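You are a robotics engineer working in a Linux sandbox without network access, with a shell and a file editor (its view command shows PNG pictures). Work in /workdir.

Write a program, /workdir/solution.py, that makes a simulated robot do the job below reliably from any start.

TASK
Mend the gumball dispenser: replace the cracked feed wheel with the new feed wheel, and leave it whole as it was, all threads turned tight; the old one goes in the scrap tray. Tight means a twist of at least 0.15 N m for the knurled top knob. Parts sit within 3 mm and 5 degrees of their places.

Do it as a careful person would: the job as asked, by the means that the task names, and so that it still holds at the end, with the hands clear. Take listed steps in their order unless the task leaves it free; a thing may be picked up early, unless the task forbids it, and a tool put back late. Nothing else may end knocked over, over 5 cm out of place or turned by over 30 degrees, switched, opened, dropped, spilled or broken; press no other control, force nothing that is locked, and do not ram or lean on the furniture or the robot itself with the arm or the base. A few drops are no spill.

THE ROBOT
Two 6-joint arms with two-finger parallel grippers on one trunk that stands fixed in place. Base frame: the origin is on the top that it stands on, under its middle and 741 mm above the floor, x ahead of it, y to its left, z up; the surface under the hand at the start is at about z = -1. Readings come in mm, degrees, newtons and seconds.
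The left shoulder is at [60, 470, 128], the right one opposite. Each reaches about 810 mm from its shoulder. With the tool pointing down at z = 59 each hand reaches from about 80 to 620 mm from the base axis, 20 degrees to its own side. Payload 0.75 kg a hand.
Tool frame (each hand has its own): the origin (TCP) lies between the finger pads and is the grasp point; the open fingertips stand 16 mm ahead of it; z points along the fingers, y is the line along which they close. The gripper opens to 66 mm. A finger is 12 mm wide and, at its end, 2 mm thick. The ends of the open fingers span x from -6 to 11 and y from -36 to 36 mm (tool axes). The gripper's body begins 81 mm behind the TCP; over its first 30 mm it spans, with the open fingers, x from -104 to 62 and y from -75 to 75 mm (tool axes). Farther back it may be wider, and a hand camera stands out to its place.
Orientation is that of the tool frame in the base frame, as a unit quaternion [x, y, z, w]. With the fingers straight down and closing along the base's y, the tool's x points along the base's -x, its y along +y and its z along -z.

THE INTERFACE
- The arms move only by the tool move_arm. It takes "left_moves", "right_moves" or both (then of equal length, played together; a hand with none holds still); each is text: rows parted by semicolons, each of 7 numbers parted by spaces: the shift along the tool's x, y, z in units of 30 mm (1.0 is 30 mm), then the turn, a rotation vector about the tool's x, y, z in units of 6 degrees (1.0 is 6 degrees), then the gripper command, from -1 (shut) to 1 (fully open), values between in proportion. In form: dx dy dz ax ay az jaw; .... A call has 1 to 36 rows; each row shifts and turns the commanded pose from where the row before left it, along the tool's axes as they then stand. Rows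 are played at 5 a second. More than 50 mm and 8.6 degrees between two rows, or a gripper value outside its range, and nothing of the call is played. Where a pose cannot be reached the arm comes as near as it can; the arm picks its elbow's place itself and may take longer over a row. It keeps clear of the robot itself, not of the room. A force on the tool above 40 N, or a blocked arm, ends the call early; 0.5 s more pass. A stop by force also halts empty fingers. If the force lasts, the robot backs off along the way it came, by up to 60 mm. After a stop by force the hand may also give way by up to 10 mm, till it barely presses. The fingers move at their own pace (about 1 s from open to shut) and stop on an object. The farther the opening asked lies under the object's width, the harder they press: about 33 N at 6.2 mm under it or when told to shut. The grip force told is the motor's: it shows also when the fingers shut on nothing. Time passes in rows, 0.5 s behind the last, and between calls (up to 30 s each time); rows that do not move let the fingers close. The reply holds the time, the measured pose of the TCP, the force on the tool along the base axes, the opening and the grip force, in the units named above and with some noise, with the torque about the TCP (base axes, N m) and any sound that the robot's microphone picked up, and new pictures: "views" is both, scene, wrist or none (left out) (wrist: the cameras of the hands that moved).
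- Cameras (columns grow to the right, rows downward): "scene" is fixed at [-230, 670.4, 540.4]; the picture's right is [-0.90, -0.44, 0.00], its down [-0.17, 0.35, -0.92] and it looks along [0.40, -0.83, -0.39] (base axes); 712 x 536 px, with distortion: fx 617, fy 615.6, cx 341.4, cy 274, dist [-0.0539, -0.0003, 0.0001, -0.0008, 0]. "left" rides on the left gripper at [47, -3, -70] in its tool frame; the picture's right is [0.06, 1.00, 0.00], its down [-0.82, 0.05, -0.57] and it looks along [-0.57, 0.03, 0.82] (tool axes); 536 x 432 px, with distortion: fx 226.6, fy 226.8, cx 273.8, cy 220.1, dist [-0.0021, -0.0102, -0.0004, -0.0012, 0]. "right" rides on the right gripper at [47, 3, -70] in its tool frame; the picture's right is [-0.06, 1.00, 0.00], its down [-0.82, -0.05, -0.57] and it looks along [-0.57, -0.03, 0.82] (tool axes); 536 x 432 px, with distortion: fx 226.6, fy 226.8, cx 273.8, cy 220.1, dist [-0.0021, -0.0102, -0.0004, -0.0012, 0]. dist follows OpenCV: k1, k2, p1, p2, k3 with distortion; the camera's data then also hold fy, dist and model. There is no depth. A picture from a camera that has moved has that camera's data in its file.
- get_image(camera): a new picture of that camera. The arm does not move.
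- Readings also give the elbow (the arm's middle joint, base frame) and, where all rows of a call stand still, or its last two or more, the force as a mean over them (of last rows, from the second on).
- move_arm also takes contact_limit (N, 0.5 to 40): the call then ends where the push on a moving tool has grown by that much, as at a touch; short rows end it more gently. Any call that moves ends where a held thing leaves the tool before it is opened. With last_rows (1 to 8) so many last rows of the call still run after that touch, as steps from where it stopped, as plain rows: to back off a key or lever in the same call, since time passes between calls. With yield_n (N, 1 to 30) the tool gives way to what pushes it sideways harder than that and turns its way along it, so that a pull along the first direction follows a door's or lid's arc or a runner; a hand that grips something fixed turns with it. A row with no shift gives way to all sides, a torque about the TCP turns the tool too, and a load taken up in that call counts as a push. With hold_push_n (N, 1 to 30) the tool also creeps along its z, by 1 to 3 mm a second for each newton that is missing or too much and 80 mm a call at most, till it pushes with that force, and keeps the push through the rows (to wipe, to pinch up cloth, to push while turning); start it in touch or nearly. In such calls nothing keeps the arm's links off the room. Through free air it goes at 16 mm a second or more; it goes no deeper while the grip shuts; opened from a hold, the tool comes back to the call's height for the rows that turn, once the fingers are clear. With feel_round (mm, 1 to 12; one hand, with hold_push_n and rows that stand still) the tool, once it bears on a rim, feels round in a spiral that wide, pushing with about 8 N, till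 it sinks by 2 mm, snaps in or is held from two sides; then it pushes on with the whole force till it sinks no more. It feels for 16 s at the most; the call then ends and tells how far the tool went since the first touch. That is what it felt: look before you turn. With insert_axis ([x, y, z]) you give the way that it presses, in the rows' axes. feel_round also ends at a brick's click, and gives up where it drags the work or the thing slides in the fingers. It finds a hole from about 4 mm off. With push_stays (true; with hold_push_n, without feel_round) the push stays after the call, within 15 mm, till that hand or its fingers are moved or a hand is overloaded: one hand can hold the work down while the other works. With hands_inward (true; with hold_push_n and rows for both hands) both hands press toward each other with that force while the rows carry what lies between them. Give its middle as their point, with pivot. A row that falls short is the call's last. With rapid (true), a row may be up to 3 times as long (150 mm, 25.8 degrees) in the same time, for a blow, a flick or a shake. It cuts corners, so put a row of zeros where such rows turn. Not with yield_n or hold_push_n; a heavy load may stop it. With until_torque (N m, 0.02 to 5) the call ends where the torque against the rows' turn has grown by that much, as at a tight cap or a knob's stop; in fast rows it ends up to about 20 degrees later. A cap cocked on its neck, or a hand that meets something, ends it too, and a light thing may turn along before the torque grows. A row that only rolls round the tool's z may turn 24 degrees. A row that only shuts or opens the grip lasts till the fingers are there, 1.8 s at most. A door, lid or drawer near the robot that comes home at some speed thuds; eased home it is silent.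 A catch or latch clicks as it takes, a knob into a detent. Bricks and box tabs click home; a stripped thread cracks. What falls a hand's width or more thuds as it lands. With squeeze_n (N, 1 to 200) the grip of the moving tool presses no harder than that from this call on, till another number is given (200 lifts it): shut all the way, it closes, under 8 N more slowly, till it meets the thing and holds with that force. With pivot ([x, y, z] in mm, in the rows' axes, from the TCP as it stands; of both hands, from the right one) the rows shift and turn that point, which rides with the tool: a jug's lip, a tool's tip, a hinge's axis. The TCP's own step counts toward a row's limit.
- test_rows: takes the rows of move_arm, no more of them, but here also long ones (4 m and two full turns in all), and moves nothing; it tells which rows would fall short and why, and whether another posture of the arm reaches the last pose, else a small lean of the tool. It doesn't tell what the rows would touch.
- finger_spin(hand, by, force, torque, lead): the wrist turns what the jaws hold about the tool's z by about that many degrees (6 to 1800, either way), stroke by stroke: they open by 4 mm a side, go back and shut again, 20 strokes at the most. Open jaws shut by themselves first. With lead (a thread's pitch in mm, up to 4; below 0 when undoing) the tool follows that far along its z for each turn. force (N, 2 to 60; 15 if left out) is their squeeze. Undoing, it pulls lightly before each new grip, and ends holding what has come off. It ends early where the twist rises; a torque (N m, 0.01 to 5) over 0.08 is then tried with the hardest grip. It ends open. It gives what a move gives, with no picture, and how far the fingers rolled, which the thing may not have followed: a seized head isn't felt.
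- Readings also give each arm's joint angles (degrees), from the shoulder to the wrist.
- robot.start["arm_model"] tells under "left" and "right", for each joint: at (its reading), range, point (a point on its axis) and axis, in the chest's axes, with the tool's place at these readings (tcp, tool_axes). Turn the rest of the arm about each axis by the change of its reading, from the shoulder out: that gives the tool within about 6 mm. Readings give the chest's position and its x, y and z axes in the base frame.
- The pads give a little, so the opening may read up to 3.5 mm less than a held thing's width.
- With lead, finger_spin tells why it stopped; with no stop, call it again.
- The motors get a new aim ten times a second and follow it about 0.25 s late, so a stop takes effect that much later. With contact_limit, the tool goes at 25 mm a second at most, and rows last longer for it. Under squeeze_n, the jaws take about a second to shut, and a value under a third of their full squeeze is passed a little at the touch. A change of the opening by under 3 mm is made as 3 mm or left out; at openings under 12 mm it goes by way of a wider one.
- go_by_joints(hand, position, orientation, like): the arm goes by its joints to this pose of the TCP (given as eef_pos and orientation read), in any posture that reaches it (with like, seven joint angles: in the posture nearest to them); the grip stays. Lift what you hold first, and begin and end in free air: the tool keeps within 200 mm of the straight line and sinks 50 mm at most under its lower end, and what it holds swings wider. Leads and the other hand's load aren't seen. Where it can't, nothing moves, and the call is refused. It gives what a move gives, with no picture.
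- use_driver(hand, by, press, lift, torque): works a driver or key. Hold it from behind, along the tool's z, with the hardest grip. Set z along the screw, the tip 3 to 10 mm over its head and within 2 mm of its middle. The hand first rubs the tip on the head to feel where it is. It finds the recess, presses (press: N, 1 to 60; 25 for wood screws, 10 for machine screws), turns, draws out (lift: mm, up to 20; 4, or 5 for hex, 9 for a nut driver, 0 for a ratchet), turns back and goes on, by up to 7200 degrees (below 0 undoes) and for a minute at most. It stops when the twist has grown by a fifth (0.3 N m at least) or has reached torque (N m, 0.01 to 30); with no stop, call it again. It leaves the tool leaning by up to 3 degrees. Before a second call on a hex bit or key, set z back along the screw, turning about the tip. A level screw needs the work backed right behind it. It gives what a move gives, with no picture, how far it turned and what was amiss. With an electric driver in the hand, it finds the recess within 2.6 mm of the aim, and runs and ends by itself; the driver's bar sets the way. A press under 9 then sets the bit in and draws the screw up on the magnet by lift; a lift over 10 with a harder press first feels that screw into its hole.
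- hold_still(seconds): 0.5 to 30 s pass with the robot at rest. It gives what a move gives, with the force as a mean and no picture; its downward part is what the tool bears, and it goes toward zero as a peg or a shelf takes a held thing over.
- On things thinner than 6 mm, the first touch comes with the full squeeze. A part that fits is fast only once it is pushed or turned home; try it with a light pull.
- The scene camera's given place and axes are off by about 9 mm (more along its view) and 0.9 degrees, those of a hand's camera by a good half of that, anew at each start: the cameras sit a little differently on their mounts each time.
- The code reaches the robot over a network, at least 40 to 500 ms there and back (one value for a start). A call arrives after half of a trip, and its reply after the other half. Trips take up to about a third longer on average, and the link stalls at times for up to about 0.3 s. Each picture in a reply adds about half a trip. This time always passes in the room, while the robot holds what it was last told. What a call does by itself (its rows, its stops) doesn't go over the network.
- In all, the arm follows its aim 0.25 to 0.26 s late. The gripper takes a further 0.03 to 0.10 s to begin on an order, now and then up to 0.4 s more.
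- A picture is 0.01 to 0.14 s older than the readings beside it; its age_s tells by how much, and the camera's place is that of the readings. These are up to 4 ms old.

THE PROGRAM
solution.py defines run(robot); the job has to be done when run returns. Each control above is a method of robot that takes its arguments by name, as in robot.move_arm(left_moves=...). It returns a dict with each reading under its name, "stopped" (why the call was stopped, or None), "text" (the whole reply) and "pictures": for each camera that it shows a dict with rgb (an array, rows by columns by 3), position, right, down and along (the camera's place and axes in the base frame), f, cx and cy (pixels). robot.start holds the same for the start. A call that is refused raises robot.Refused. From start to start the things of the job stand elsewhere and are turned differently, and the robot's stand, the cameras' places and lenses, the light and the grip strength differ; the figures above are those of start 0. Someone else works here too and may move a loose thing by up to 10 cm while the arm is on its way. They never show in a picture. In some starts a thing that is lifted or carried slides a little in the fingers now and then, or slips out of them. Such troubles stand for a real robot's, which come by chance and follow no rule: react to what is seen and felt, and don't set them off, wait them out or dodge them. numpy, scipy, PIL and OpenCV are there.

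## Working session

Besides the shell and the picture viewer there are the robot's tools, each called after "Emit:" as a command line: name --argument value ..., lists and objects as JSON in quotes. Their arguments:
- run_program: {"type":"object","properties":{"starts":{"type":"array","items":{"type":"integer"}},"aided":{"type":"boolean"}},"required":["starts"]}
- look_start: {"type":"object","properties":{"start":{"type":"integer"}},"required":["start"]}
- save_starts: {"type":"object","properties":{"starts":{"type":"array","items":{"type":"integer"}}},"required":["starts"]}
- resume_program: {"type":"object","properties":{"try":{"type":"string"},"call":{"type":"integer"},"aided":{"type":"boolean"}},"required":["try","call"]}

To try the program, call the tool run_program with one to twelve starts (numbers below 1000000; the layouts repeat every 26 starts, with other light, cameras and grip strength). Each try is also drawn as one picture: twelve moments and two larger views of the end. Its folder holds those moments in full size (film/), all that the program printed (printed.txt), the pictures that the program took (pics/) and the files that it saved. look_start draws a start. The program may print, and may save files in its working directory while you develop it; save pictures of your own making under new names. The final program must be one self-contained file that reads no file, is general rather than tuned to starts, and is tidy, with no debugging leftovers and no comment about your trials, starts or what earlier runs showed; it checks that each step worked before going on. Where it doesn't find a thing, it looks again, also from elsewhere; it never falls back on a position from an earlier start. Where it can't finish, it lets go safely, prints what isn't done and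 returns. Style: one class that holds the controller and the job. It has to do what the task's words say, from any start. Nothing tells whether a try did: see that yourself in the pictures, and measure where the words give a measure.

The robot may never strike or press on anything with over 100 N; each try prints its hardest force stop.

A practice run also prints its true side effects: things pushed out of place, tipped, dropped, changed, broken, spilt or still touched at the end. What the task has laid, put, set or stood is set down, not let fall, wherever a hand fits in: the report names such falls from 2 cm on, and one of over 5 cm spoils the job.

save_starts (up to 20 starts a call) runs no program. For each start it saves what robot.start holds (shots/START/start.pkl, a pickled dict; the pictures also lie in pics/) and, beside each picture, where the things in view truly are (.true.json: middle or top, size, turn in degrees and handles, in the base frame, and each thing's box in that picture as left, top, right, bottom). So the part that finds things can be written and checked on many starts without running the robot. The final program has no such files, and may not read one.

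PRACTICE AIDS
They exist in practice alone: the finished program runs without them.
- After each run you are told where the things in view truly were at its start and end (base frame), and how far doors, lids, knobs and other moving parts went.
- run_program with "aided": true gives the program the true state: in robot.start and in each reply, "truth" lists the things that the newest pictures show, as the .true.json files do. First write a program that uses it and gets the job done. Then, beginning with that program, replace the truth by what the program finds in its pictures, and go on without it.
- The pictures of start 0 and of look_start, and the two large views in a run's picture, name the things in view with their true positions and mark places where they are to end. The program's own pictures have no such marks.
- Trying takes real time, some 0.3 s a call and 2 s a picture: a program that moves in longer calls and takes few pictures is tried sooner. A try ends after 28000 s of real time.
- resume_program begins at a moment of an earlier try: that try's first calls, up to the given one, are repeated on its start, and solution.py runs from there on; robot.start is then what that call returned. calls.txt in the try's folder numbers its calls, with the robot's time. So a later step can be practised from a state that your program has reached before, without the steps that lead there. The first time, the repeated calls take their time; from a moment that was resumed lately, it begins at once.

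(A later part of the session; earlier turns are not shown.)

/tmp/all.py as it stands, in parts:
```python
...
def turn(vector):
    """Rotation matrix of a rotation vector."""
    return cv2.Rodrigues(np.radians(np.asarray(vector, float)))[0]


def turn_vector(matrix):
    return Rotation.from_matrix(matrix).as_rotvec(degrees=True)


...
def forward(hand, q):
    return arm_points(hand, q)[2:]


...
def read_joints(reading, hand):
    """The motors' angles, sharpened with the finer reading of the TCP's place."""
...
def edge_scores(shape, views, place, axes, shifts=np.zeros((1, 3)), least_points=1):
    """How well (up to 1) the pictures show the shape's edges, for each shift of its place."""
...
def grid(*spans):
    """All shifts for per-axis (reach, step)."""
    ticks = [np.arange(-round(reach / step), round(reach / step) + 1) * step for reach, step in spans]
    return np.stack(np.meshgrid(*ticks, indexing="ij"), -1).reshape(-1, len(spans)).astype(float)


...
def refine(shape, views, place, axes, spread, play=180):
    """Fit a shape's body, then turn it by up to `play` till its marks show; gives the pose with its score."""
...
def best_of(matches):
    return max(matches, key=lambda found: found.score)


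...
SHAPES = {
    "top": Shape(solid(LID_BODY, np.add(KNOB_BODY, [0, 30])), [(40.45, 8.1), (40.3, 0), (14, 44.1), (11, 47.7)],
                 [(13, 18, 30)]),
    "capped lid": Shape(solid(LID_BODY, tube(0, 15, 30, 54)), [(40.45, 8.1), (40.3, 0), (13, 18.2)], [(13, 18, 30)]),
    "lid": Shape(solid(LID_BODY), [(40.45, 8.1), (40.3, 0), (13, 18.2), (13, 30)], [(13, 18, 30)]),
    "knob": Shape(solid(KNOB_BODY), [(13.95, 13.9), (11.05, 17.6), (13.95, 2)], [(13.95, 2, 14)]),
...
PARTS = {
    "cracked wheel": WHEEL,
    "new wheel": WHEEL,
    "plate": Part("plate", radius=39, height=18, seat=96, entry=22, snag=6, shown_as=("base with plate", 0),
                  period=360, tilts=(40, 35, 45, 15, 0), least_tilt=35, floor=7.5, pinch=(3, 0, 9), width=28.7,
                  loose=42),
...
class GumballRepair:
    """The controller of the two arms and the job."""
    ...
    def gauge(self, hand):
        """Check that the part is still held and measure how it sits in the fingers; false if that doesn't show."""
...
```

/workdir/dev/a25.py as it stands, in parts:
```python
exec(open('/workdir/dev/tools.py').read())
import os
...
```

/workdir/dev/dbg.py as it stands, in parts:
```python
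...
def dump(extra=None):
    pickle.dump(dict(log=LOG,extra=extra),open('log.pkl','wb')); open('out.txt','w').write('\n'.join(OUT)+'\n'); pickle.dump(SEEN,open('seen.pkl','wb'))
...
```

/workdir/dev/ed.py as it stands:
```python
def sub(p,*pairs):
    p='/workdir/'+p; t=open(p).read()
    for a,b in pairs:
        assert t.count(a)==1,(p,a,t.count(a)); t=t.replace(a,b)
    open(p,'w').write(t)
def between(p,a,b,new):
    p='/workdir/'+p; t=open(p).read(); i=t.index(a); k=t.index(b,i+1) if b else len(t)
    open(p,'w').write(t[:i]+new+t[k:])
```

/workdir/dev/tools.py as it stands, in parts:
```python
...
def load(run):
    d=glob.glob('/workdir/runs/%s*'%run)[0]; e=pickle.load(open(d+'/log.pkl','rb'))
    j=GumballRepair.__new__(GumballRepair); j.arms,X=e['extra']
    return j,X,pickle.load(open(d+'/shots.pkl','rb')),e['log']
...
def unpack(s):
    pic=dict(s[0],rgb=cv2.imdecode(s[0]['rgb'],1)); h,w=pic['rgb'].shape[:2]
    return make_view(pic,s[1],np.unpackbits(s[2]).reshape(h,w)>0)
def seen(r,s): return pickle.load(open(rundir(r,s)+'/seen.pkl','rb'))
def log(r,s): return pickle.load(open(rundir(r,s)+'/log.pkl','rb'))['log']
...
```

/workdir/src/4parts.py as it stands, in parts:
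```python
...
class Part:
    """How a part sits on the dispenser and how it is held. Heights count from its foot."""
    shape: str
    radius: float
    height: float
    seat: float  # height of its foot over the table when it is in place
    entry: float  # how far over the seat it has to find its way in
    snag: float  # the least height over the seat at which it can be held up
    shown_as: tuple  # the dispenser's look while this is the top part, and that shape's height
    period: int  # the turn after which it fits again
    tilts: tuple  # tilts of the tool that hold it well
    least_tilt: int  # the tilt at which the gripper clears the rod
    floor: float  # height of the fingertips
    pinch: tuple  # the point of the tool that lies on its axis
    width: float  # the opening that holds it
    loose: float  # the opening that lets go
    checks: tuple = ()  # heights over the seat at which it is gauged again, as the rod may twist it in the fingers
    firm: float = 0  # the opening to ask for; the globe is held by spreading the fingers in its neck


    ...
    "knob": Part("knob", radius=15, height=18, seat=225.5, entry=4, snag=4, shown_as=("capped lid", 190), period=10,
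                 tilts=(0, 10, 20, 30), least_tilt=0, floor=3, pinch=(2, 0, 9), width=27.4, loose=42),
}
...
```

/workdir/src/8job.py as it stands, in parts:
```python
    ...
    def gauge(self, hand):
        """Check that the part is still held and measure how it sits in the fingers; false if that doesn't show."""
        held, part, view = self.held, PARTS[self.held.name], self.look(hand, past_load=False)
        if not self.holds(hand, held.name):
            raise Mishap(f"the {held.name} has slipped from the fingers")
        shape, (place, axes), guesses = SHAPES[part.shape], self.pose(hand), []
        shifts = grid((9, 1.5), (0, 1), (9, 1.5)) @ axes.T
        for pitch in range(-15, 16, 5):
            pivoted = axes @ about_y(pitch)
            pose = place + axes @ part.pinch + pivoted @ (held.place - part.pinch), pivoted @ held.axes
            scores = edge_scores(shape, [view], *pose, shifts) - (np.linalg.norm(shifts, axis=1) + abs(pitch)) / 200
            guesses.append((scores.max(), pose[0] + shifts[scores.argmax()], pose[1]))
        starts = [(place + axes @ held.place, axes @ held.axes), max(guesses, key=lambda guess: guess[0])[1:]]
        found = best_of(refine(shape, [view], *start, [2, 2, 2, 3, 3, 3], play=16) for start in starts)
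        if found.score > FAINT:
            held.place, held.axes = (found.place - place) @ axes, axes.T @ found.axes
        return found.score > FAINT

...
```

View /tmp/m.png

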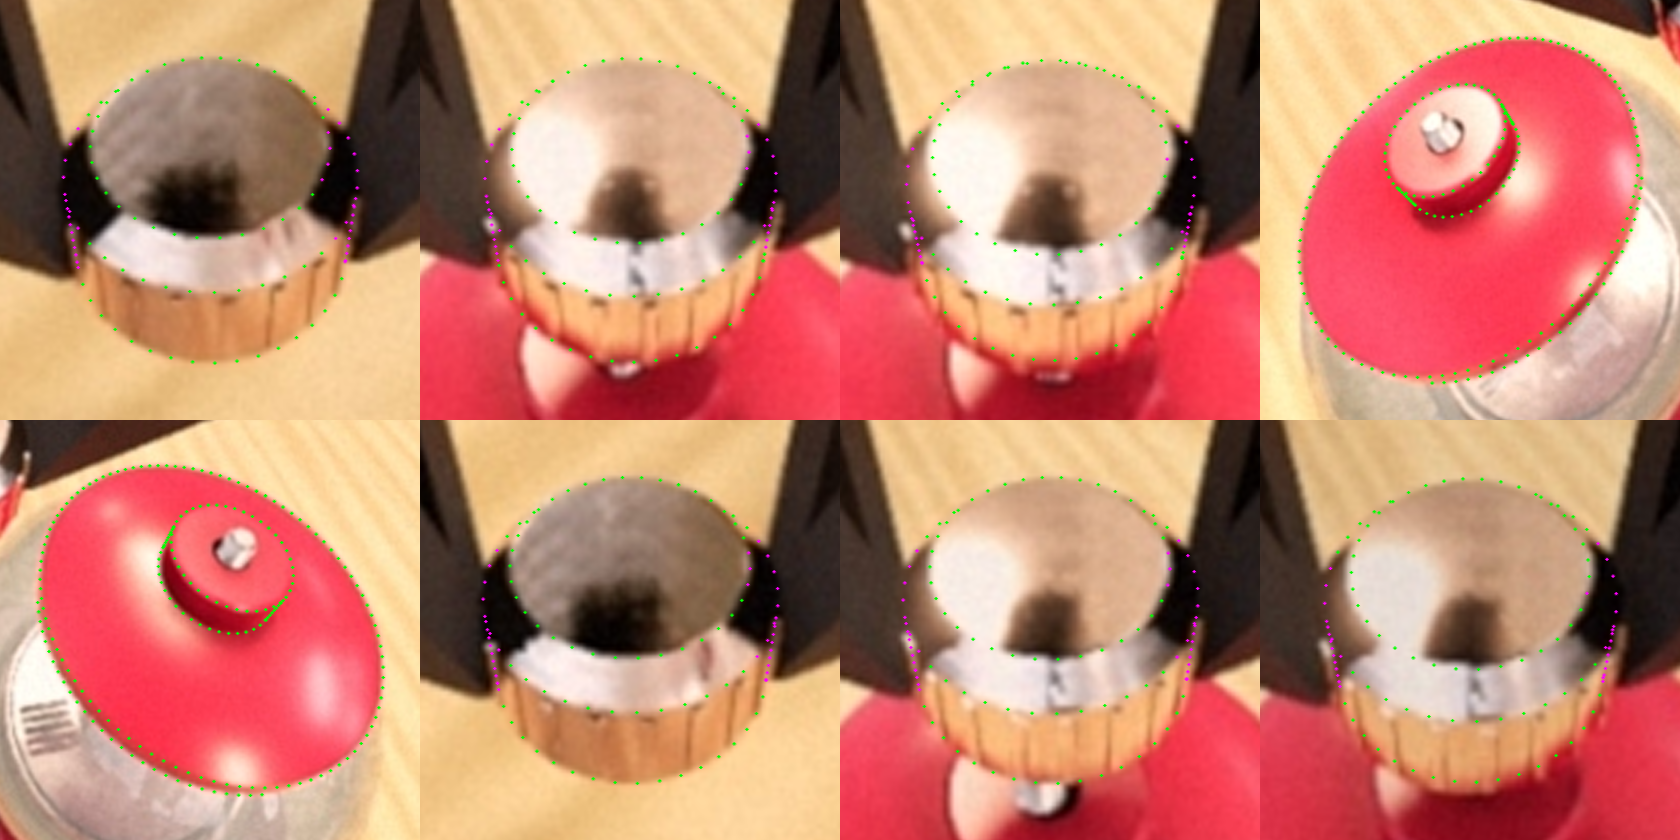

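```bash
cd /workdir && cat > dev/t37.py <<'EOF'
exec(open('/workdir/dev/tools.py').read())
import re,os
C=[]; TN={'knob':'knurled top knob','lid':'globe lid','globe':'gumball globe','plate':'brush plate'}
for d in sorted(glob.glob('/workdir/runs/0[2-9]*')):
    r,s=d.split('/')[-1].split('_start')
    if not os.path.exists(d+'/seen.pkl') or int(r)<23: continue
    L=log(r,s); o=open(d+'/out.txt').read(); S=seen(r,s); T={}; TT=[]
    for n,k,e in L: T.update({t['name']:t for t in e.get('truth') or [] if 'centre' in t}); TT.append(dict(T))
    for m in re.finditer(r'\[(\d+)\] \.*gauge#(\d+) \[([^\]]*)\] d \[([^\]]*)\] \[([^\]]*)\]',o):
        i=int(m[1])-1; n,k,e=L[i]; h='left' if 'left_moves' in k else 'right'; a=e['arms'][h]
        P,A=forward(h,read_joints(e,h)+a['cal'][:6]); P=P+a['shift']; nm,V,p,R=S[int(m[2])]
        if 'take' in e['stack']:
            hp,ha=(p-P)@A,A.T@R
            C.append(dict(run=r+'/'+s,name=nm if nm!='wheel' else 'new wheel',place=hp-np.array(m[4].split(),float),axes=turn(-np.array(m[5].split(),float))@ha,g=[]))
        cands=[TT[i].get(x) for x in ([TN[nm]] if nm in TN else ['new feed wheel','cracked feed wheel'])]
        t=min((c for c in cands if c),key=lambda c:np.linalg.norm(c['centre']-P))
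        C[-1]['g'].append(dict(call=i+1,idx=int(m[2]),view=V[0],P=P,A=A,true=np.array(t['centre']),tilt=t['tilt'],stack=e['stack']))
pickle.dump(C,open('/tmp/carries.pkl','wb')); print(len(C),sum(len(c['g']) for c in C))
EOF
python3 dev/t37.py; cat > dev/t38.py <<'EOF'
exec(open('/workdir/dev/tools.py').read())
from multiprocessing import Pool
np.set_printoptions(precision=1)
C=[c for c in pickle.load(open('/tmp/carries.pkl','rb')) if c['name'] in sys.argv[1].split(',')]
def replay(c):
    j=GumballRepair.__new__(GumballRepair); j.held=H=SimpleNamespace(name=c['name'],place=c['place'],axes=c['axes']); j.holds=lambda *a:True; out=[]; sh=SHAPES[PARTS[H.name].shape]
    for g in c['g']:
        V=unpack(g['view']); j.look=lambda *a,**k:V; j.pose=lambda h:(g['P'],g['A']); p0,a0=H.place,H.axes
        sc=lambda:edge_scores(sh,[V],g['P']+g['A']@H.place,g['A']@H.axes)[0]
        s0=sc(); j.gauge('left'); out.append((H.place-p0,turn_vector(H.axes@a0.T),s0,sc(),H.place-c['place'],turn_vector(H.axes@c['axes'].T)))
    return out
with Pool(2) as P: R=P.map(replay,C)
lim=float(sys.argv[2])
for c,o in zip(C,R):
    for k,(g,(dp,dr,s0,s1,tp,tr)) in enumerate(zip(c['g'],o)):
        g0=c['g'][max(k-1,0)]; td=(g['true']-g['P'])@g['A']-(g0['true']-g0['P'])@g0['A']
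        if np.linalg.norm(dp)>lim: print(c['run'],c['name'],g['idx'],'k',k,'d',dp,'pitch %.1f'%dr[1],'s %.2f>%.2f'%(s0,s1),'true dz %.1f'%((g['true']-g['P'])-(g0['true']-g0['P']))[2])
F=np.array([np.r_[o[0][0],o[0][1]] for o in R]); print('first mean',F.mean(0),'sd',F.std(0))
F=np.array([np.r_[x[0],x[1],x[3]-x[2]] for o in R for x in o[1:]]); print('later sd',F.std(0),'gain pct',np.percentile(F[:,6],[50,90,97]).round(2).tolist())
F=np.array([np.r_[o[-1][4],o[-1][5]] for o in R]); print('total mean',F.mean(0),'sd',F.std(0))
EOF
OMP_NUM_THREADS=1 python3 dev/t38.py knob 2.2
```

```text
578 1784
023/10 knob 68 k 2 d [-3.1  0.2  3.3] pitch -4.6 s 0.63>0.68 true dz -0.2
026/15 knob 72 k 0 d [ 0.7 -0.  -2.4] pitch 0.6 s 0.42>0.64 true dz 0.0
026/21 knob 67 k 0 d [ 1.1 -0.1 -2.6] pitch 0.6 s 0.61>0.69 true dz 0.0
026/22 knob 69 k 0 d [-5.1  0.1 -0.1] pitch 0.4 s 0.14>0.83 true dz 0.0
026/23 knob 67 k 0 d [ 0.1 -0.2 -2.6] pitch 0.4 s 0.34>0.80 true dz 0.0
026/24 knob 6 k 0 d [-3.  -0.4  1.8] pitch -3.3 s 0.18>0.64 true dz 0.0
026/24 knob 7 k 1 d [ 2.5  0.2 -2.3] pitch 3.6 s 0.60>0.69 true dz -0.0
030/300 knob 69 k 1 d [1.  0.1 2.5] pitch 2.9 s 0.29>0.52 true dz -3.3
031/245 knob 147 k 0 d [ 0.4 -0.7 -2.1] pitch 0.2 s 0.53>0.72 true dz 0.0
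033/520 knob 68 k 0 d [ 0.8  0.5 -2.3] pitch -0.1 s 0.49>0.78 true dz 0.0
033/574 knob 68 k 0 d [-1.6 -0.3 -1.7] pitch -0.4 s 0.08>0.77 true dz 0.0
033/574 knob 94 k 0 d [-2.4 -0.   4. ] pitch -4.1 s 0.42>0.71 true dz 0.0
033/574 knob 147 k 0 d [-2.6  0.5  1.7] pitch -15.7 s 0.43>0.71 true dz 0.0
033/574 knob 149 k 1 d [-5.9 -0.3  3.9] pitch -3.7 s 0.46>0.60 true dz -0.6
033/574 knob 150 k 2 d [ 6.5  0.5 -6.4] pitch 1.3 s 0.55>0.64 true dz 0.4
033/574 knob 155 k 7 d [-2.2 -0.9 -5. ] pitch -2.9 s 0.61>0.64 true dz -0.5
033/574 knob 158 k 10 d [-2.2  0.  11.1] pitch 7.5 s 0.55>0.64 true dz -0.5
033/574 knob 175 k 0 d [-1.8 -0.   2.5] pitch -5.6 s 0.58>0.74 true dz 0.0
033/574 knob 183 k 7 d [-3.5  0.5  4.3] pitch -4.5 s 0.54>0.64 true dz -0.1
033/574 knob 199 k 23 d [ 0.9 -0.3  2.6] pitch 4.4 s 0.48>0.78 true dz -2.1
033/574 knob 203 k 0 d [-2.2 -0.5  3.2] pitch -3.7 s 0.48>0.76 true dz 0.0
033/574 knob 205 k 1 d [-1.5  0.2  2.2] pitch -1.8 s 0.61>0.59 true dz -0.6
033/574 knob 213 k 9 d [ 2.4 -0.1 -3. ] pitch 0.4 s 0.62>0.65 true dz 0.2
033/574 knob 214 k 10 d [-2.8  0.3  2.7] pitch -3.8 s 0.59>0.62 true dz 0.6
033/574 knob 231 k 0 d [-2.1 -0.1  3.4] pitch -5.4 s 0.47>0.73 true dz 0.0
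033/574 knob 240 k 8 d [-2.6 -0.1  2.9] pitch -3.5 s 0.55>0.62 true dz -0.2
033/574 knob 244 k 12 d [ 1.7 -0.3 -1.8] pitch 2.4 s 0.63>0.66 true dz 0.2
033/574 knob 245 k 13 d [-2.   0.   2.3] pitch -2.6 s 0.60>0.63 true dz 0.0
033/574 knob 254 k 22 d [ 3.6 -0.2 -4. ] pitch 5.1 s 0.57>0.59 true dz 0.1
033/574 knob 255 k 23 d [-4.8  0.2  4.3] pitch -7.7 s 0.48>0.64 true dz 0.9
033/574 knob 259 k 0 d [-3.   0.2  3.1] pitch -15.7 s 0.48>0.65 true dz 0.0
033/574 knob 262 k 2 d [-5.4  0.3  3.9] pitch -1.9 s 0.55>0.65 true dz -0.2
033/574 knob 266 k 6 d [ 0.8 -0.3 -2.3] pitch -0.8 s 0.61>0.63 true dz -0.8
033/574 knob 268 k 8 d [-1.5  0.4  3.8] pitch 0.4 s 0.50>0.56 true dz 0.1
033/574 knob 272 k 12 d [ 7.9  0.7 -7.2] pitch 6.1 s 0.55>0.73 true dz -0.3
033/574 knob 277 k 17 d [-6.8 -0.4  7.8] pitch -2.6 s 0.61>0.65 true dz -0.5
033/574 knob 278 k 18 d [ 6.8  0.2 -8.1] pitch 2.0 s 0.65>0.73 true dz 0.6
033/574 knob 280 k 20 d [-0.4 -1.   2.6] pitch 0.6 s 0.63>0.68 true dz -0.2
033/574 knob 281 k 21 d [ 1.1 -0.3 -3. ] pitch 0.9 s 0.66>0.58 true dz 0.2
033/574 knob 283 k 23 d [-1.9  0.1  5.3] pitch 8.8 s 0.48>0.62 true dz 1.1
033/574 knob 288 k 0 d [-0.9  0.   3.2] pitch -2.0 s 0.37>0.70 true dz 0.0
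033/574 knob 297 k 8 d [ 3.5 -0.2 -4.4] pitch 0.5 s 0.57>0.64 true dz -0.4
033/574 knob 307 k 18 d [-2.1  0.2  2.8] pitch 1.2 s 0.57>0.59 true dz -0.0
033/628 knob 6 k 0 d [-2.2 -0.3  1.6] pitch -3.6 s 0.53>0.61 true dz 0.0
033/628 knob 7 k 1 d [ 2.6  0.  -2.4] pitch 3.6 s 0.58>0.66 true dz 0.8
033/709 knob 76 k 0 d [ 0.4 -0.8 -2.4] pitch 0.5 s 0.43>0.76 true dz 0.0
033/763 knob 7 k 1 d [ 0.7 -0.8  5.1] pitch 0.5 s 0.04>0.75 true dz -5.4
033/790 knob 73 k 1 d [-0.5  0.   3. ] pitch -1.5 s 0.21>0.62 true dz -1.9
033/790 knob 74 k 2 d [-2.7 -0.2  3.3] pitch -4.5 s 0.59>0.66 true dz -0.8
033/790 knob 82 k 1 d [2.  0.  2.1] pitch 2.6 s 0.01>0.62 true dz -3.5
033/790 knob 161 k 2 d [-2.3 -0.   2.5] pitch -3.7 s 0.59>0.67 true dz -0.3
033/790 knob 168 k 1 d [ 4.7 -0.4 -8.4] pitch -3.1 s 0.19>0.34 true dz -0.1
first mean [-0.2 -0.  -0.2  0.1  0.  -0. ] sd [0.9 0.4 1.2 0.6 2.3 0.1]
later sd [1.2 0.2 1.6 0.7 1.5 0.2 0.1] gain pct [0.0, 0.06, 0.24]
total mean [-0.2  0.   0.  -0.1  0.  -0. ] sd [1.3 0.5 1.8 1.1 2.4 0.1]
```

```bash
cd /workdir && OMP_NUM_THREADS=1 python3 dev/t38.py "lid,globe,plate,new wheel" 2.5 | grep -v " k 0 " | cut -c1-120
```

```text
023/9 plate 53 k 1 d [ 3.1 -0.   3.7] pitch -0.3 s 0.16>0.83 true dz -5.0
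026/15 plate 23 k 1 d [ 1.8 -0.1  3.6] pitch -4.3 s 0.27>0.80 true dz -4.5
028/433 lid 61 k 1 d [1.5 0.4 5.5] pitch -0.5 s 0.21>0.80 true dz -3.7
030/216 lid 89 k 1 d [3.  0.1 5.5] pitch 2.8 s 0.17>0.66 true dz -6.8
030/216 plate 99 k 1 d [ 2.  -0.1  2.6] pitch -0.3 s 0.37>0.74 true dz -3.5
031/245 new wheel 37 k 1 d [ 3.4 -0.3  4.4] pitch -0.8 s 0.09>0.74 true dz -5.5
031/245 plate 47 k 1 d [ 2.4 -0.1  3.3] pitch 0.4 s 0.20>0.72 true dz -1.8
031/245 lid 90 k 1 d [-0.1 -0.3  4.7] pitch -1.5 s 0.31>0.69 true dz -8.8
031/245 lid 141 k 1 d [ 1.5 -0.1  6.7] pitch 0.6 s 0.32>0.74 true dz -3.8
031/517 lid 12 k 1 d [0.8 0.1 3.1] pitch -1.0 s 0.34>0.75 true dz -5.3
031/517 new wheel 29 k 1 d [0.7 0.  2.8] pitch -2.2 s 0.17>0.78 true dz -3.3
032/517 lid 32 k 1 d [0.9 0.1 3.2] pitch -1.1 s 0.24>0.70 true dz -3.6
033/574 globe 17 k 1 d [-0.9  0.3  4.1] pitch 0.4 s 0.36>0.42 true dz -0.8
033/574 plate 23 k 1 d [1.5 0.  2.6] pitch -1.6 s 0.35>0.75 true dz 1.1
033/574 lid 62 k 1 d [0.5 0.1 3.3] pitch -0.3 s 0.46>0.74 true dz -3.4
033/574 plate 126 k 1 d [2.2 0.1 2.8] pitch -0.1 s 0.22>0.69 true dz -7.5
033/790 lid 152 k 1 d [ 1.7 -0.1  4.3] pitch 0.7 s 0.27>0.73 true dz -5.5
first mean [ 0.2  0.  -0.4  0.  -0.  -0. ] sd [0.8 0.5 1.  0.7 0.4 0.8]
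later sd [0.3 0.1 0.6 0.6 0.5 0.8 0.1] gain pct [0.0, 0.05, 0.22]
total mean [ 0.4  0.  -0.3 -0.   0.1 -0. ] sd [1.  0.6 1.3 1.2 0.8 1.4]
```

```bash
cd /workdir && cat > /tmp/e.py <<'EOF'
exec(open('/workdir/dev/ed.py').read())
sub('src/8job.py',
('for pitch in range(-15, 16, 5):','for pitch in grid((part.swing, 5))[:, 0]:'),
('''        found = best_of(refine(shape, [view], *start, [2, 2, 2, 3, 3, 3], play=16) for start in starts)
''','''        stayed, slid = (refine(shape, [view], *start, [2] * 3 + [part.swing / 5] * 3, play=16) for start in starts)
        found = slid if slid.score > stayed.score + 0.08 else stayed
'''))
sub('src/4parts.py',
('''    firm: float = 0  #''','''    swing: float = 15  # how far it may pivot in the fingers
    firm: float = 0  #'''),
('''floor=3, pinch=(2, 0, 9), width=27.4, loose=42),''','''floor=3, pinch=(2, 0, 9), width=27.4, loose=42, swing=2),'''))
EOF
python3 /tmp/e.py; awk 'length>120' src/*.py; OMP_NUM_THREADS=1 python3 dev/t38.py knob 1.8 | awk '!($1=="033/574" && $3>140)'; OMP_NUM_THREADS=1 python3 dev/t38.py "lid,globe,plate,new wheel" 2.5 | grep -v " k 0 " | cut -c1-120
```

```text
023/2 knob 72 k 0 d [ 0.4 -0.7 -1.7] pitch -0.0 s 0.33>0.77 true dz 0.0
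026/15 knob 72 k 0 d [ 0.3  0.  -2. ] pitch 0.1 s 0.42>0.63 true dz 0.0
026/17 knob 6 k 0 d [-2.2  0.5  1.2] pitch 0.2 s 0.22>0.56 true dz 0.0
026/21 knob 67 k 0 d [ 0.7  0.1 -2. ] pitch 0.0 s 0.61>0.68 true dz 0.0
026/22 knob 69 k 0 d [-5.1  0.1 -0.1] pitch 0.1 s 0.14>0.83 true dz 0.0
026/23 knob 67 k 0 d [-0.  -0.2 -2.5] pitch 0.1 s 0.34>0.80 true dz 0.0
028/433 knob 69 k 1 d [0.6 0.2 1.7] pitch 0.0 s 0.15>0.56 true dz -0.6
031/245 knob 147 k 0 d [ 0.4 -0.5 -2. ] pitch 0.0 s 0.53>0.72 true dz 0.0
031/517 knob 67 k 0 d [ 0.1  0.6 -1.7] pitch 0.1 s 0.38>0.68 true dz 0.0
033/520 knob 68 k 0 d [ 0.7  0.6 -2. ] pitch -0.1 s 0.49>0.77 true dz 0.0
033/574 knob 68 k 0 d [-1.5 -0.3 -1.8] pitch -0.1 s 0.08>0.77 true dz 0.0
033/574 knob 94 k 0 d [-2.6 -0.1  5.4] pitch 0.1 s 0.42>0.69 true dz 0.0
033/709 knob 76 k 0 d [ 0.2 -0.7 -2.1] pitch 0.1 s 0.43>0.75 true dz 0.0
033/763 knob 7 k 1 d [ 0.3 -0.3  5.6] pitch -0.0 s 0.07>0.76 true dz -5.4
033/790 knob 73 k 1 d [0.1 0.  2.6] pitch -0.1 s 0.22>0.60 true dz -1.9
033/790 knob 82 k 1 d [ 1.4 -0.   2.5] pitch 0.2 s -0.01>0.54 true dz -3.5
033/790 knob 167 k 0 d [ 4.5  0.  -8. ] pitch 0.0 s 0.13>0.27 true dz 0.0
033/790 knob 168 k 1 d [ 2.8 -0.1 -3.6] pitch 0.0 s 0.25>0.39 true dz -0.1
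first mean [-0.3  0.  -0.2  0.   0.1 -0. ] sd [0.9 0.4 1.5 0.  0.1 0. ]
later sd [0.7 0.1 1.  0.  0.1 0.  0.1] gain pct [0.0, 0.04, 0.14]
total mean [-0.2  0.  -0.  -0.   0.2 -0. ] sd [1.1 0.4 1.8 0.1 0.2 0. ]
023/9 plate 53 k 1 d [ 3.1 -0.   3.7] pitch -0.3 s 0.16>0.83 true dz -5.0
026/15 plate 23 k 1 d [ 1.8 -0.1  3.6] pitch -4.3 s 0.27>0.80 true dz -4.5
028/433 lid 61 k 1 d [1.5 0.4 5.5] pitch -0.7 s 0.21>0.80 true dz -3.7
030/216 lid 89 k 1 d [3.  0.1 5.5] pitch 2.8 s 0.17>0.66 true dz -6.8
030/216 plate 99 k 1 d [ 2.  -0.1  2.6] pitch -0.3 s 0.37>0.74 true dz -3.5
031/245 new wheel 37 k 1 d [ 3.4 -0.3  4.4] pitch -0.8 s 0.09>0.74 true dz -5.5
031/245 plate 47 k 1 d [ 2.4 -0.1  3.3] pitch 0.4 s 0.20>0.72 true dz -1.8
031/245 lid 90 k 1 d [-0.1 -0.4  4. ] pitch -0.2 s 0.31>0.64 true dz -8.8
031/245 lid 141 k 1 d [ 1.5 -0.1  6.7] pitch 0.6 s 0.32>0.74 true dz -3.8
031/517 lid 12 k 1 d [0.8 0.2 3.3] pitch -1.1 s 0.32>0.75 true dz -5.3
031/517 new wheel 29 k 1 d [0.7 0.  2.8] pitch -2.2 s 0.17>0.78 true dz -3.3
032/517 lid 32 k 1 d [0.9 0.1 3.2] pitch -1.1 s 0.24>0.70 true dz -3.6
033/574 plate 23 k 1 d [1.5 0.  2.6] pitch -1.6 s 0.35>0.75 true dz 1.1
033/574 lid 62 k 1 d [0.5 0.1 2.9] pitch 0.4 s 0.46>0.71 true dz -3.4
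033/574 plate 126 k 1 d [2.2 0.1 2.8] pitch -0.1 s 0.22>0.69 true dz -7.5
033/790 lid 152 k 1 d [ 1.7 -0.1  4.3] pitch 0.7 s 0.27>0.73 true dz -5.5
first mean [ 0.1  0.  -0.4  0.  -0.  -0. ] sd [0.8 0.5 1.  0.7 0.5 0.8]
later sd [0.3 0.2 0.6 0.6 0.4 0.8 0.1] gain pct [0.0, 0.05, 0.22]
total mean [ 0.4  0.  -0.3 -0.   0.1 -0. ] sd [0.9 0.6 1.3 1.2 0.8 1.4]
```

```bash
cd /workdir && ls && wc -l src/*.py && cat src/8job.py
```

```text
cache
dev
final_a.py
pics
runs
shots
solution.py
src
src_014
src_023
start0
stock
summ.py
  162 src/1kin.py
  137 src/2cal.py
  284 src/3vis.py
  105 src/4parts.py
  237 src/6arm.py
  210 src/7room.py
  444 src/8job.py
 1579 total

    # ------------------------------------------------------------------------ finding things again

    def looks_of(self, name):
        """The shape that shows where a thing is, and how far that shape lies over the thing's foot."""
        if name == "base" and self.stack:
            shape, height = PARTS[self.stack[-1]].shown_as
            return SHAPES[shape], height * UP
        return SHAPES[PARTS[name].shape if name in PARTS else name], np.zeros(3)

    def room_for(self, name, distance):
        """The cells near a thing's last place where no other loose part could be taken for it."""
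        allowed = (apart(PLAN, self.things[name].place) < distance) & (self.wall_gap > 0)
        for other in PARTS.keys() - {name, *self.stack}:
            allowed &= apart(PLAN, self.things[other].place) > PARTS[other].radius * (name in PARTS)
        return allowed

    def locate(self, name, views):
        """Bring a thing's pose up to date; tells whether it is much as it was."""
        thing, (shape, rise) = self.things[name], self.looks_of(name)
        through_glass = self.held and self.held.name == "globe"  # which blurs heights and small marks
        shape = KNOB_CLOSE_UP if name == "knob" else shape.body() if through_glass else shape
        top = self.things[self.stack[-1]] if name == "base" and self.stack else thing  # whose turn the shape shows
        found = match(shape, views, thing.place + rise, about_z(top.yaw), rise=0 if through_glass else 2)
        wanted = FAINT if apart(found.place, thing.place) < 4 else SURE
        if min(found.score, 1.5 * edge_scores(shape, views[-1:], found.place, found.axes)[0]) < wanted:
            found = find(shape, views[-1:], [thing.place[2] + rise[2]], self.room_for(name, 160))
            if found.score < SURE:
                raise Mishap(f"the {name} is not where it was")
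        moved = apart(found.place, thing.place)
        turned = wrap(bearing(found.axes[:, 0]) - top.yaw, shape.period) if shape.period else 0
        top.yaw += turned
        self.note(name, found.place - rise)
        if name == "base" and shape.period:
            self.read_housing(views, thing.place)
        return moved < 15 and abs(turned) < 10

    def read_housing(self, views, place):
        """The square housing tells the base's yaw best; the plate, and later the outlet, tell its front."""
        base, shape = self.things["base"], SHAPES["housing"]
        base.yaw = self.things["plate"].yaw if base.yaw is None else base.yaw
        guess = max(about_z(base.yaw + np.arange(-44, 45, 2)), key=lambda axes: edge_scores(shape, views, place, axes))
        found = refine(shape, views, place, guess, [2, 2, 1, 0, 0, 5])
        if found.score > SURE:
            base.yaw = bearing(found.axes[:, 0])

    def search(self, name):
        """Look the whole table over for the tray and for a part, which may also be anywhere down the rod."""
        def seek(method, thing, *where):
            return best_of(method(self.looks_of(thing)[0], views[hand], *where) for hand in HANDS)

        def accept(thing, found):
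            period, known = self.looks_of(thing)[0].period, self.things[thing]
            known.place = found.place
            known.yaw += wrap(bearing(found.axes[:, 0]) - known.yaw, period) if period else 0

        for hand in HANDS:
            self.park(hand)
        views = {hand: [self.view_of(hand, shot) for shot in shots] for hand, shots in self.survey().items()}
        tray = seek(find, "tray", [self.table], self.room_for("tray", 200))
        if tray.score > SURE:
            accept("tray", tray)
        seat = self.things["base"].place + PARTS[name].seat * UP
        on_table = seek(find, name, [self.table + TRAY_FLOOR / 2], self.room_for(name, 800))
        on_rod = seek(match, name, seat + 10 * UP, np.eye(3), 4.5, 16)
        rival = max(on_rod.score, 1.1 * SURE) if on_rod.score > FAINT else 0.9 * SURE
        found = on_table if on_table.score > rival else on_rod
        if found.score < FAINT:
            raise Mishap(f"the {name} is nowhere to be seen")
        seated = found is on_rod and found.place[2] < seat[2] + 4
        self.stack = [part for part in self.stack if part != name] + [name] * bool(seated)
        accept(name, found)

    def look_round(self, hand, name, place, axes):
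        """Views of a thing from both sides of a tool pose, where fingers and load hide the least of it."""
        arm, (shape, rise), views = self.arms[hand], self.looks_of(name), [self.look(hand)]
        mount, origin = camera_mount(arm.nominal, arm.calibration), self.things[name].place + rise
        points = origin + outline(shape.body(), place + axes @ mount[0] - origin)[0]
        for side in (-1, 1):
            moves = grid((120, 30), (60, 30), (25, 25), (20, 20)) + [-60, 90 * side, 0, 0]
            places, turned = place + moves[:, :3] @ about_z(bearing(axes[:, 1]) - 90).T, about_z(moves[:, 3]) @ axes
            pixels = project(views[0].picture, ((places + turned @ mount[0])[:, None], turned @ mount[1]), points)
            detours = np.linalg.norm((moves - [0, 60 * side, 0, 0]) / [60, 60, 60, 20], axis=1)
            costs = (self.strain(hand, self.angles_for(hand, places, turned)) + detours
                     - 12 * sample(views[0].usable, pixels).mean(axis=1))
            if np.isfinite(costs).any():
                self.travel(hand, places[costs.argmin()], turned[costs.argmin()])
                views.append(self.look(hand))
        return views[-2:]

    def holds(self, hand, name):
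        return abs(self.reading[hand + "_width"] - PARTS[name].width) < 0.15 * PARTS[name].width

    def gauge(self, hand):
        """Check that the part is still held and measure how it sits in the fingers; false if that doesn't show."""
        held, part, view = self.held, PARTS[self.held.name], self.look(hand, past_load=False)
        if not self.holds(hand, held.name):
            raise Mishap(f"the {held.name} has slipped from the fingers")
        shape, (place, axes), guesses = SHAPES[part.shape], self.pose(hand), []
        shifts = grid((9, 1.5), (0, 1), (9, 1.5)) @ axes.T
        for pitch in grid((part.swing, 5))[:, 0]:
            pivoted = axes @ about_y(pitch)
            pose = place + axes @ part.pinch + pivoted @ (held.place - part.pinch), pivoted @ held.axes
            scores = edge_scores(shape, [view], *pose, shifts) - (np.linalg.norm(shifts, axis=1) + abs(pitch)) / 200
            guesses.append((scores.max(), pose[0] + shifts[scores.argmax()], pose[1]))
        starts = [(place + axes @ held.place, axes @ held.axes), max(guesses, key=lambda guess: guess[0])[1:]]
        stayed, slid = (refine(shape, [view], *start, [2] * 3 + [part.swing / 5] * 3, play=16) for start in starts)
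        found = slid if slid.score > stayed.score + 0.08 else stayed
        if found.score > FAINT:
            held.place, held.axes = (found.place - place) @ axes, axes.T @ found.axes
        return found.score > FAINT

    # ------------------------------------------------------------------------------ handling parts

    def backed_off(self, hand, place, axes, distance):
        place = place - distance * axes[:, 2]
        return place, within_reach(hand, place - self.arms[hand].shift, axes)

    def carrying(self, foot, yaw):
        """The tool's pose at which the held part stands upright at a place."""
        axes = about_z(yaw) @ self.held.axes.T
        return foot - axes @ self.held.place, axes

    def home_yaw(self, name):
        """Wheel and plate line up with the outlet; round parts go back turned as they stood."""
        return self.things["base"].yaw if SHAPES[PARTS[name].shape].period else 0.0

    def close_in(self, hand, name, grasp):
        """Look at a part on the way to the pose that `grasp` gives for it; false if it has moved."""
        views = []
        self.call_on(hand)
        for go, distance in ((self.travel, HOVER), (self.line, 35)):
            go(hand, *self.backed_off(hand, *grasp(), distance))
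            views.append(self.look(hand))
            if not self.locate("base" if name in self.stack else name, views):
                self.line(hand, *self.backed_off(hand, *self.pose(hand), HOVER - distance))
                return False
        self.set_opening(hand, PARTS[name].loose)
        near = self.backed_off(hand, *grasp(), 8)
        self.line(hand, *near, step=5)
        self.settle(hand, *near, level=1.5, height=3)
        self.line(hand, *self.backed_off(hand, *grasp(), 0), step=3, free=False)
        return True

    def draw_back(self, hand, name):
        place, axes = self.pose(hand)
        self.set_opening(hand, PARTS[name].loose)
        self.line(hand, *self.backed_off(hand, place + 4 * UP, axes, 8), step=4, free=False)
        self.line(hand, *self.backed_off(hand, place, axes, HOVER))
        self.set_opening(hand, 66)

    def take(self, hand, name, azimuth, tilt):
        """Grip a part and lift it clear; false if it has moved."""
        part, thing = PARTS[name], self.things[name]

        def grasp():
            return grasp_pose(part, thing.place, azimuth, tilt)

        if not self.close_in(hand, name, grasp):
            return False
        self.settle(hand, *grasp(), level=0.9, height=1.3)
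        place, axes = self.pose(hand)
        if np.linalg.norm(place - grasp()[0]) > 4:
            raise Mishap(f"the fingers did not get to the {name}")
        self.set_opening(hand, part.firm)
        if not self.holds(hand, name):
            raise Mishap(f"the fingers missed the {name}")
        self.held = SimpleNamespace(name=name, place=(thing.place - place) @ axes, axes=axes.T @ about_z(thing.yaw))
        if name in self.stack:
            self.stack.remove(name)
        self.lift(hand)
        if not self.gauge(hand):
            raise Mishap(f"the {name} does not show in the fingers")
        return True

    def lift(self, hand):
        """Raise the held part off the table, or over the rod."""
        place, axes = self.pose(hand)
        foot = place + axes @ self.held.place - self.things["base"].place
        clear = ROD_TIP + ROD_GAP if np.hypot(*foot[:2]) < 50 else 45
        self.line(hand, place + max(clear - foot[2], 0) * UP, axes, step=4, free=False)

    def let_go(self, hand):
        """Note where the part stands, leave it, and give a view of it."""
        held, (place, axes) = self.held, self.pose(hand)
        thing = self.things[held.name]
        thing.place, thing.yaw = place + axes @ held.place, bearing(axes @ held.axes[:, 0])
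        self.held = None
        self.draw_back(hand, held.name)
        return self.look(hand)

    def carry_over(self, hand, name, height, yaw):
        """Look past the held part at a thing, and carry the part over it."""
        for _ in range(3):
            over = self.carrying(self.things[name].place + height * UP, yaw)
            if self.locate(name, self.look_round(hand, name, *over)):
                return self.travel(hand, *self.carrying(self.things[name].place + height * UP, yaw))
        raise Mishap(f"the {name} does not stay in one place")

    def put_down(self, hand, foot, yaw, blind=14):
        """Stand the held part at a place, feeling the way from `blind` over it."""
        name = self.held.name
        self.travel(hand, *self.carrying(foot + 45 * UP, yaw))
        self.gauge(hand)
        place, axes = self.carrying(foot, yaw)
        self.line(hand, place + blind * UP, axes, step=6)
        self.settle(hand, place + blind * UP, axes, level=2, height=2.5)
        if abs(self.lower(hand, place, axes, 9)) > 9:
            raise Mishap(f"the {name} found no footing")
        view = self.let_go(hand)
        self.locate(name, [view])
        return view

    def put_in_tray(self, hand, yaw):
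        thing, tray = self.things[self.held.name], self.things["tray"]
        self.carry_over(hand, "tray", 110, yaw)
        self.locate("tray", [self.put_down(hand, tray.place + TRAY_FLOOR * UP, yaw, blind=32)])
        if apart(thing.place, tray.place) > 40:
            raise Mishap("the cracked wheel is not in the tray")

    def put_on(self, hand, yaw):
        """Lower the held part over the rod to its seat, feeling round for the way in if it is held up."""
        name, part, base = self.held.name, PARTS[self.held.name], self.things["base"]

        def over_seat(height):
            if not self.gauge(hand):
                raise Mishap(f"the {name} does not show in the fingers")
            place, axes = self.carrying(base.place + (part.seat + height) * UP + offset, yaw)
            if 180 - lean(axes) < part.least_tilt - 6:
                raise Mishap(f"the {name} has swung in the fingers")
            return place, axes

        self.carry_over(hand, "base", ROD_TIP + ROD_GAP, yaw)
        yaw += wrap(self.home_yaw(name) - yaw, part.period)
        for offset in PECKS:
            start = over_seat(part.entry + 10)
            self.line(hand, *start, step=4)
            self.settle(hand, *start, level=0.7, height=2)
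            if (all(self.lower(hand, *over_seat(height), 0) <= 0 for height in part.checks)
                    and -6 < self.lower(hand, *over_seat(0), 6) < part.snag / 2):
                break
            self.line(hand, *start, step=4, free=False)
        else:
            raise Mishap(f"the {name} did not go down to its seat")
        self.stack.append(name)
        self.free_thread = 360 * THREAD_TURNS
        self.check_seat(name, self.let_go(hand))
        if name == "knob":
            self.check_knob(hand)

    def check_seat(self, name, view):
        base, (shape, rise) = self.things["base"], self.looks_of("base")
        found = match(shape, [view], base.place + rise, about_z(self.things[name].yaw), rise=6)
        self.note("base", base.place)
        if found.score < SURE or abs(found.place - rise - base.place)[2] > max(PARTS[name].snag / 2, 4):
            raise Mishap(f"the {name} does not sit in its place")
        if shape.period and abs(self.read_skew(name, view)) > 3:
            raise Mishap(f"the {name} is not in line with the outlet")

    def read_skew(self, name, view):
        """How far a seated wheel or plate is turned. It has play round the rod, so its own outline tells best."""
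        thing, part = self.things[name], PARTS[name]
        found = match(SHAPES[part.shape], [view], thing.place, about_z(thing.yaw))
        if found.score < FAINT:
            raise Mishap(f"the {name} does not show in its seat")
        self.read_housing([view], found.place - part.seat * UP)
        return wrap(bearing(found.axes[:, 0]) - self.home_yaw(name), part.period)

    def look_in(self):
        """See the plate through the glass, from three sides where the collar doesn't hide its window."""
        hand, plate, skews = self.worker, self.things["plate"], []
        places, axes = plate.place + 80 * UP - 100 * heading(AZIMUTHS), tool_axes(AZIMUTHS, 0)
        costs = self.strain(hand, self.angles_for(hand, places, axes)) + 6 * (abs(wrap(AZIMUTHS - plate.yaw)) > 130)
        for _ in range(3):
            side = costs.argmin()
            self.travel(hand, places[side], axes[side])
            skews.append(self.read_skew("plate", self.look(hand, through_glass=True)))
            costs += 20 * np.exp(-(wrap(AZIMUTHS - AZIMUTHS[side]) / 20) ** 2)
        self.plate_skew = abs(np.median(skews))

    def bring(self, name, target):
        """Bring a part "aside", to the "tray" or to its "seat"."""
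        for _ in range(6):
            move = self.plan(name, target)
            if not self.take(move.hand, name, move.azimuth, move.tilt):
                continue
            if move.target == "seat":
                self.put_on(move.hand, move.yaw)
            elif move.target == "tray":
                self.put_in_tray(move.hand, move.yaw)
            else:
                self.put_down(move.hand, move.place, move.yaw)
            if move.target == target:
                return
        raise Mishap(f"the {name} does not stay in one place")

    # ------------------------------------------------------------------------------------ the knob

    def knob_pose(self, hand, roll=0):
        place = self.things["base"].place + KNOB_GRIP * UP
        return self.backed_off(hand, place, tool_axes(bearing(place - SHOULDER[hand]), 0, roll), 0)

    def go_to_knob(self):
        """Set the nearer hand on the knob; gives it and the ends of the stroke that its wrist has room for."""
        hand = min(HANDS, key=lambda each: apart(self.things["base"].place, SHOULDER[each]))
        if not any(self.close_in(hand, "knob", lambda: self.knob_pose(hand)) for _ in range(3)):
            raise Mishap("the dispenser does not stay in one place")
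        ends = []
        for way in (-1, 1):
            rolls = way * np.arange(0, 151, 10)
            postures = np.array([self.angles_for(hand, *self.knob_pose(hand, roll)) for roll in rolls])
            clear = self.clearance(hand, postures, self.things["base"].place) > 10
            ends.append(rolls[np.logical_and.accumulate(clear[1:]).sum()])
        if ends[1] - ends[0] < 60:
            raise Mishap("the hand has no room to turn the knob")
        return hand, *ends

    def grip_knob(self, hand, roll):
        self.roll(hand, roll)
        self.settle(hand, *self.knob_pose(hand, roll), level=0.9, height=2)
        self.set_opening(hand, PARTS["knob"].firm)
        if not self.holds(hand, "knob"):
            raise Mishap("the fingers missed the knob")
        self.press(hand, KNOB_PUSH)

    def release_knob(self, hand):
        self.press(hand, 0)
        self.set_opening(hand, PARTS["knob"].loose)

    def leave_knob(self, hand):
        self.roll(hand, 0)
        self.draw_back(hand, "knob")

    def check_knob(self, hand):
        """See that the knob is on the rod; gives the gap between it and the lid."""
        views = self.look_round(hand, "base", *self.pose(hand))
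        self.locate("base", views)
        home = self.things["knob"].place - THREAD_TURNS * THREAD_PITCH * UP
        found = match(SHAPES["knob"], views, home + 3 * UP, np.eye(3), reach=0, rise=6)
        if found.score < FAINT or found.place[2] < home[2] - 3:
            raise Mishap("the knob does not show on the rod")
        return found.place[2] - home[2]

    def unscrew(self):
        if "knob" not in self.stack:
            return
        hand, low, high = self.go_to_knob()
        for _ in range(0, int(360 * (THREAD_TURNS + 0.5)), high - low):
            self.grip_knob(hand, high)
            self.roll(hand, low, step=15)
            self.release_knob(hand)
        self.leave_knob(hand)
        if self.check_knob(hand) < (THREAD_TURNS - 1.5) * THREAD_PITCH:
            raise Mishap("the knob has not come off its thread")

    def wind(self, hand, angle, end):
        """One stroke that does the knob up, in short steps toward the thread's end; true when it is tight."""
        twists = [TIGHT]
        while angle < end:
            step = min(max(self.free_thread - 40, 3 if twists[-1] > SNUG else 10), end - angle)
            angle, self.free_thread = angle + step, self.free_thread - step
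            twists.append(self.roll(hand, angle))
            if min(twists[-2:]) > WELL_TIGHT or np.greater(twists, TIGHT).sum() >= 8:
                return True
        return False

    def tighten(self):
        if "knob" not in self.stack:
            self.bring("knob", "seat")
        hand, low, high = self.go_to_knob()
        for _ in range(0, 360 * (THREAD_TURNS + 2), high - low):
            self.grip_knob(hand, low)
            tight = self.wind(hand, low, high)
            self.release_knob(hand)
            if tight:
                break
        self.leave_knob(hand)
        if self.check_knob(hand) > 2 or not tight:
            raise Mishap("the knob is not tight on the lid")

    # ------------------------------------------------------------------------------------- the job

    def get_clear(self, name):
        """After a mishap: stand a part that is still held on the table, and free the working hand."""
        hand = self.worker
        self.anchor(hand)
        if self.held and self.holds(hand, name):
            self.lift(hand)
            spots, crowding = self.free_spots(name)
            feet = spots[:, None]
            costs = self.strain(hand, self.angles_for(hand, *self.carrying(feet, AZIMUTHS)), feet) + crowding[:, None]
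            if not np.isfinite(costs).any():
                raise Mishap(f"there is no room for the {name}")
            spot, yaw = np.unravel_index(costs.argmin(), costs.shape)
            self.put_down(hand, spots[spot], AZIMUTHS[yaw])
        self.held = None
        if self.clearance(hand, self.joints(hand)) < 10:
            self.draw_back(hand, name)
        self.set_opening(hand, 66)

    def attempt(self, name, step):
        """Do a step with a part; after a mishap, get clear, look for the part and try again."""
        for tried in range(TRIES):
            try:
                if tried and name:
                    self.search(name)
                step()
                return True
            except (Mishap, ValueError) as mishap:
                print(f"Trouble: {mishap}.")
            for _ in range(TRIES * bool(self.worker)):
                with suppress(Mishap):
                    self.get_clear(name)
                    break
            if self.held:
                break
        return False

    def work_through(self, steps):
        """Do steps in their order; gives the words for those that aren't done."""
        return [step[0] for step in itertools.dropwhile(lambda step: self.attempt(*step[1:]), steps)]

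    def mend(self):
        def carry(words, name, target):
            return words.format(name), name, lambda: self.bring(name, target)

        opening = [("unscrew the knob", "knob", self.unscrew),
                   *(carry("take the {} off", name, "aside") for name in ("knob", "lid", "globe", "plate"))]
        closing = [*(carry("fit the {}", name, "seat") for name in ("new wheel", "plate", "globe", "lid", "knob")),
                   ("tighten the knob", "knob", self.tighten), ("check the plate", "knob", self.look_in)]
        undone = self.work_through([("find the things on the table", None, self.take_stock), *opening,
                                    carry("put the {} in the scrap tray", "cracked wheel", "tray"), *closing])
        for limit in (3.5, 3.5, 4, 5):
            if not undone and self.plate_skew > limit:
                print("Trouble: the plate has turned under the globe.")
                undone = self.work_through(opening + closing) if limit < 5 else ["line the plate up"]
        if self.worker:
            with suppress(Mishap):
                self.park(self.worker)
        print(f"Not done: {'; '.join(undone)}." if undone else "The dispenser is mended.")


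def run(robot):
    GumballRepair(robot).mend()
```

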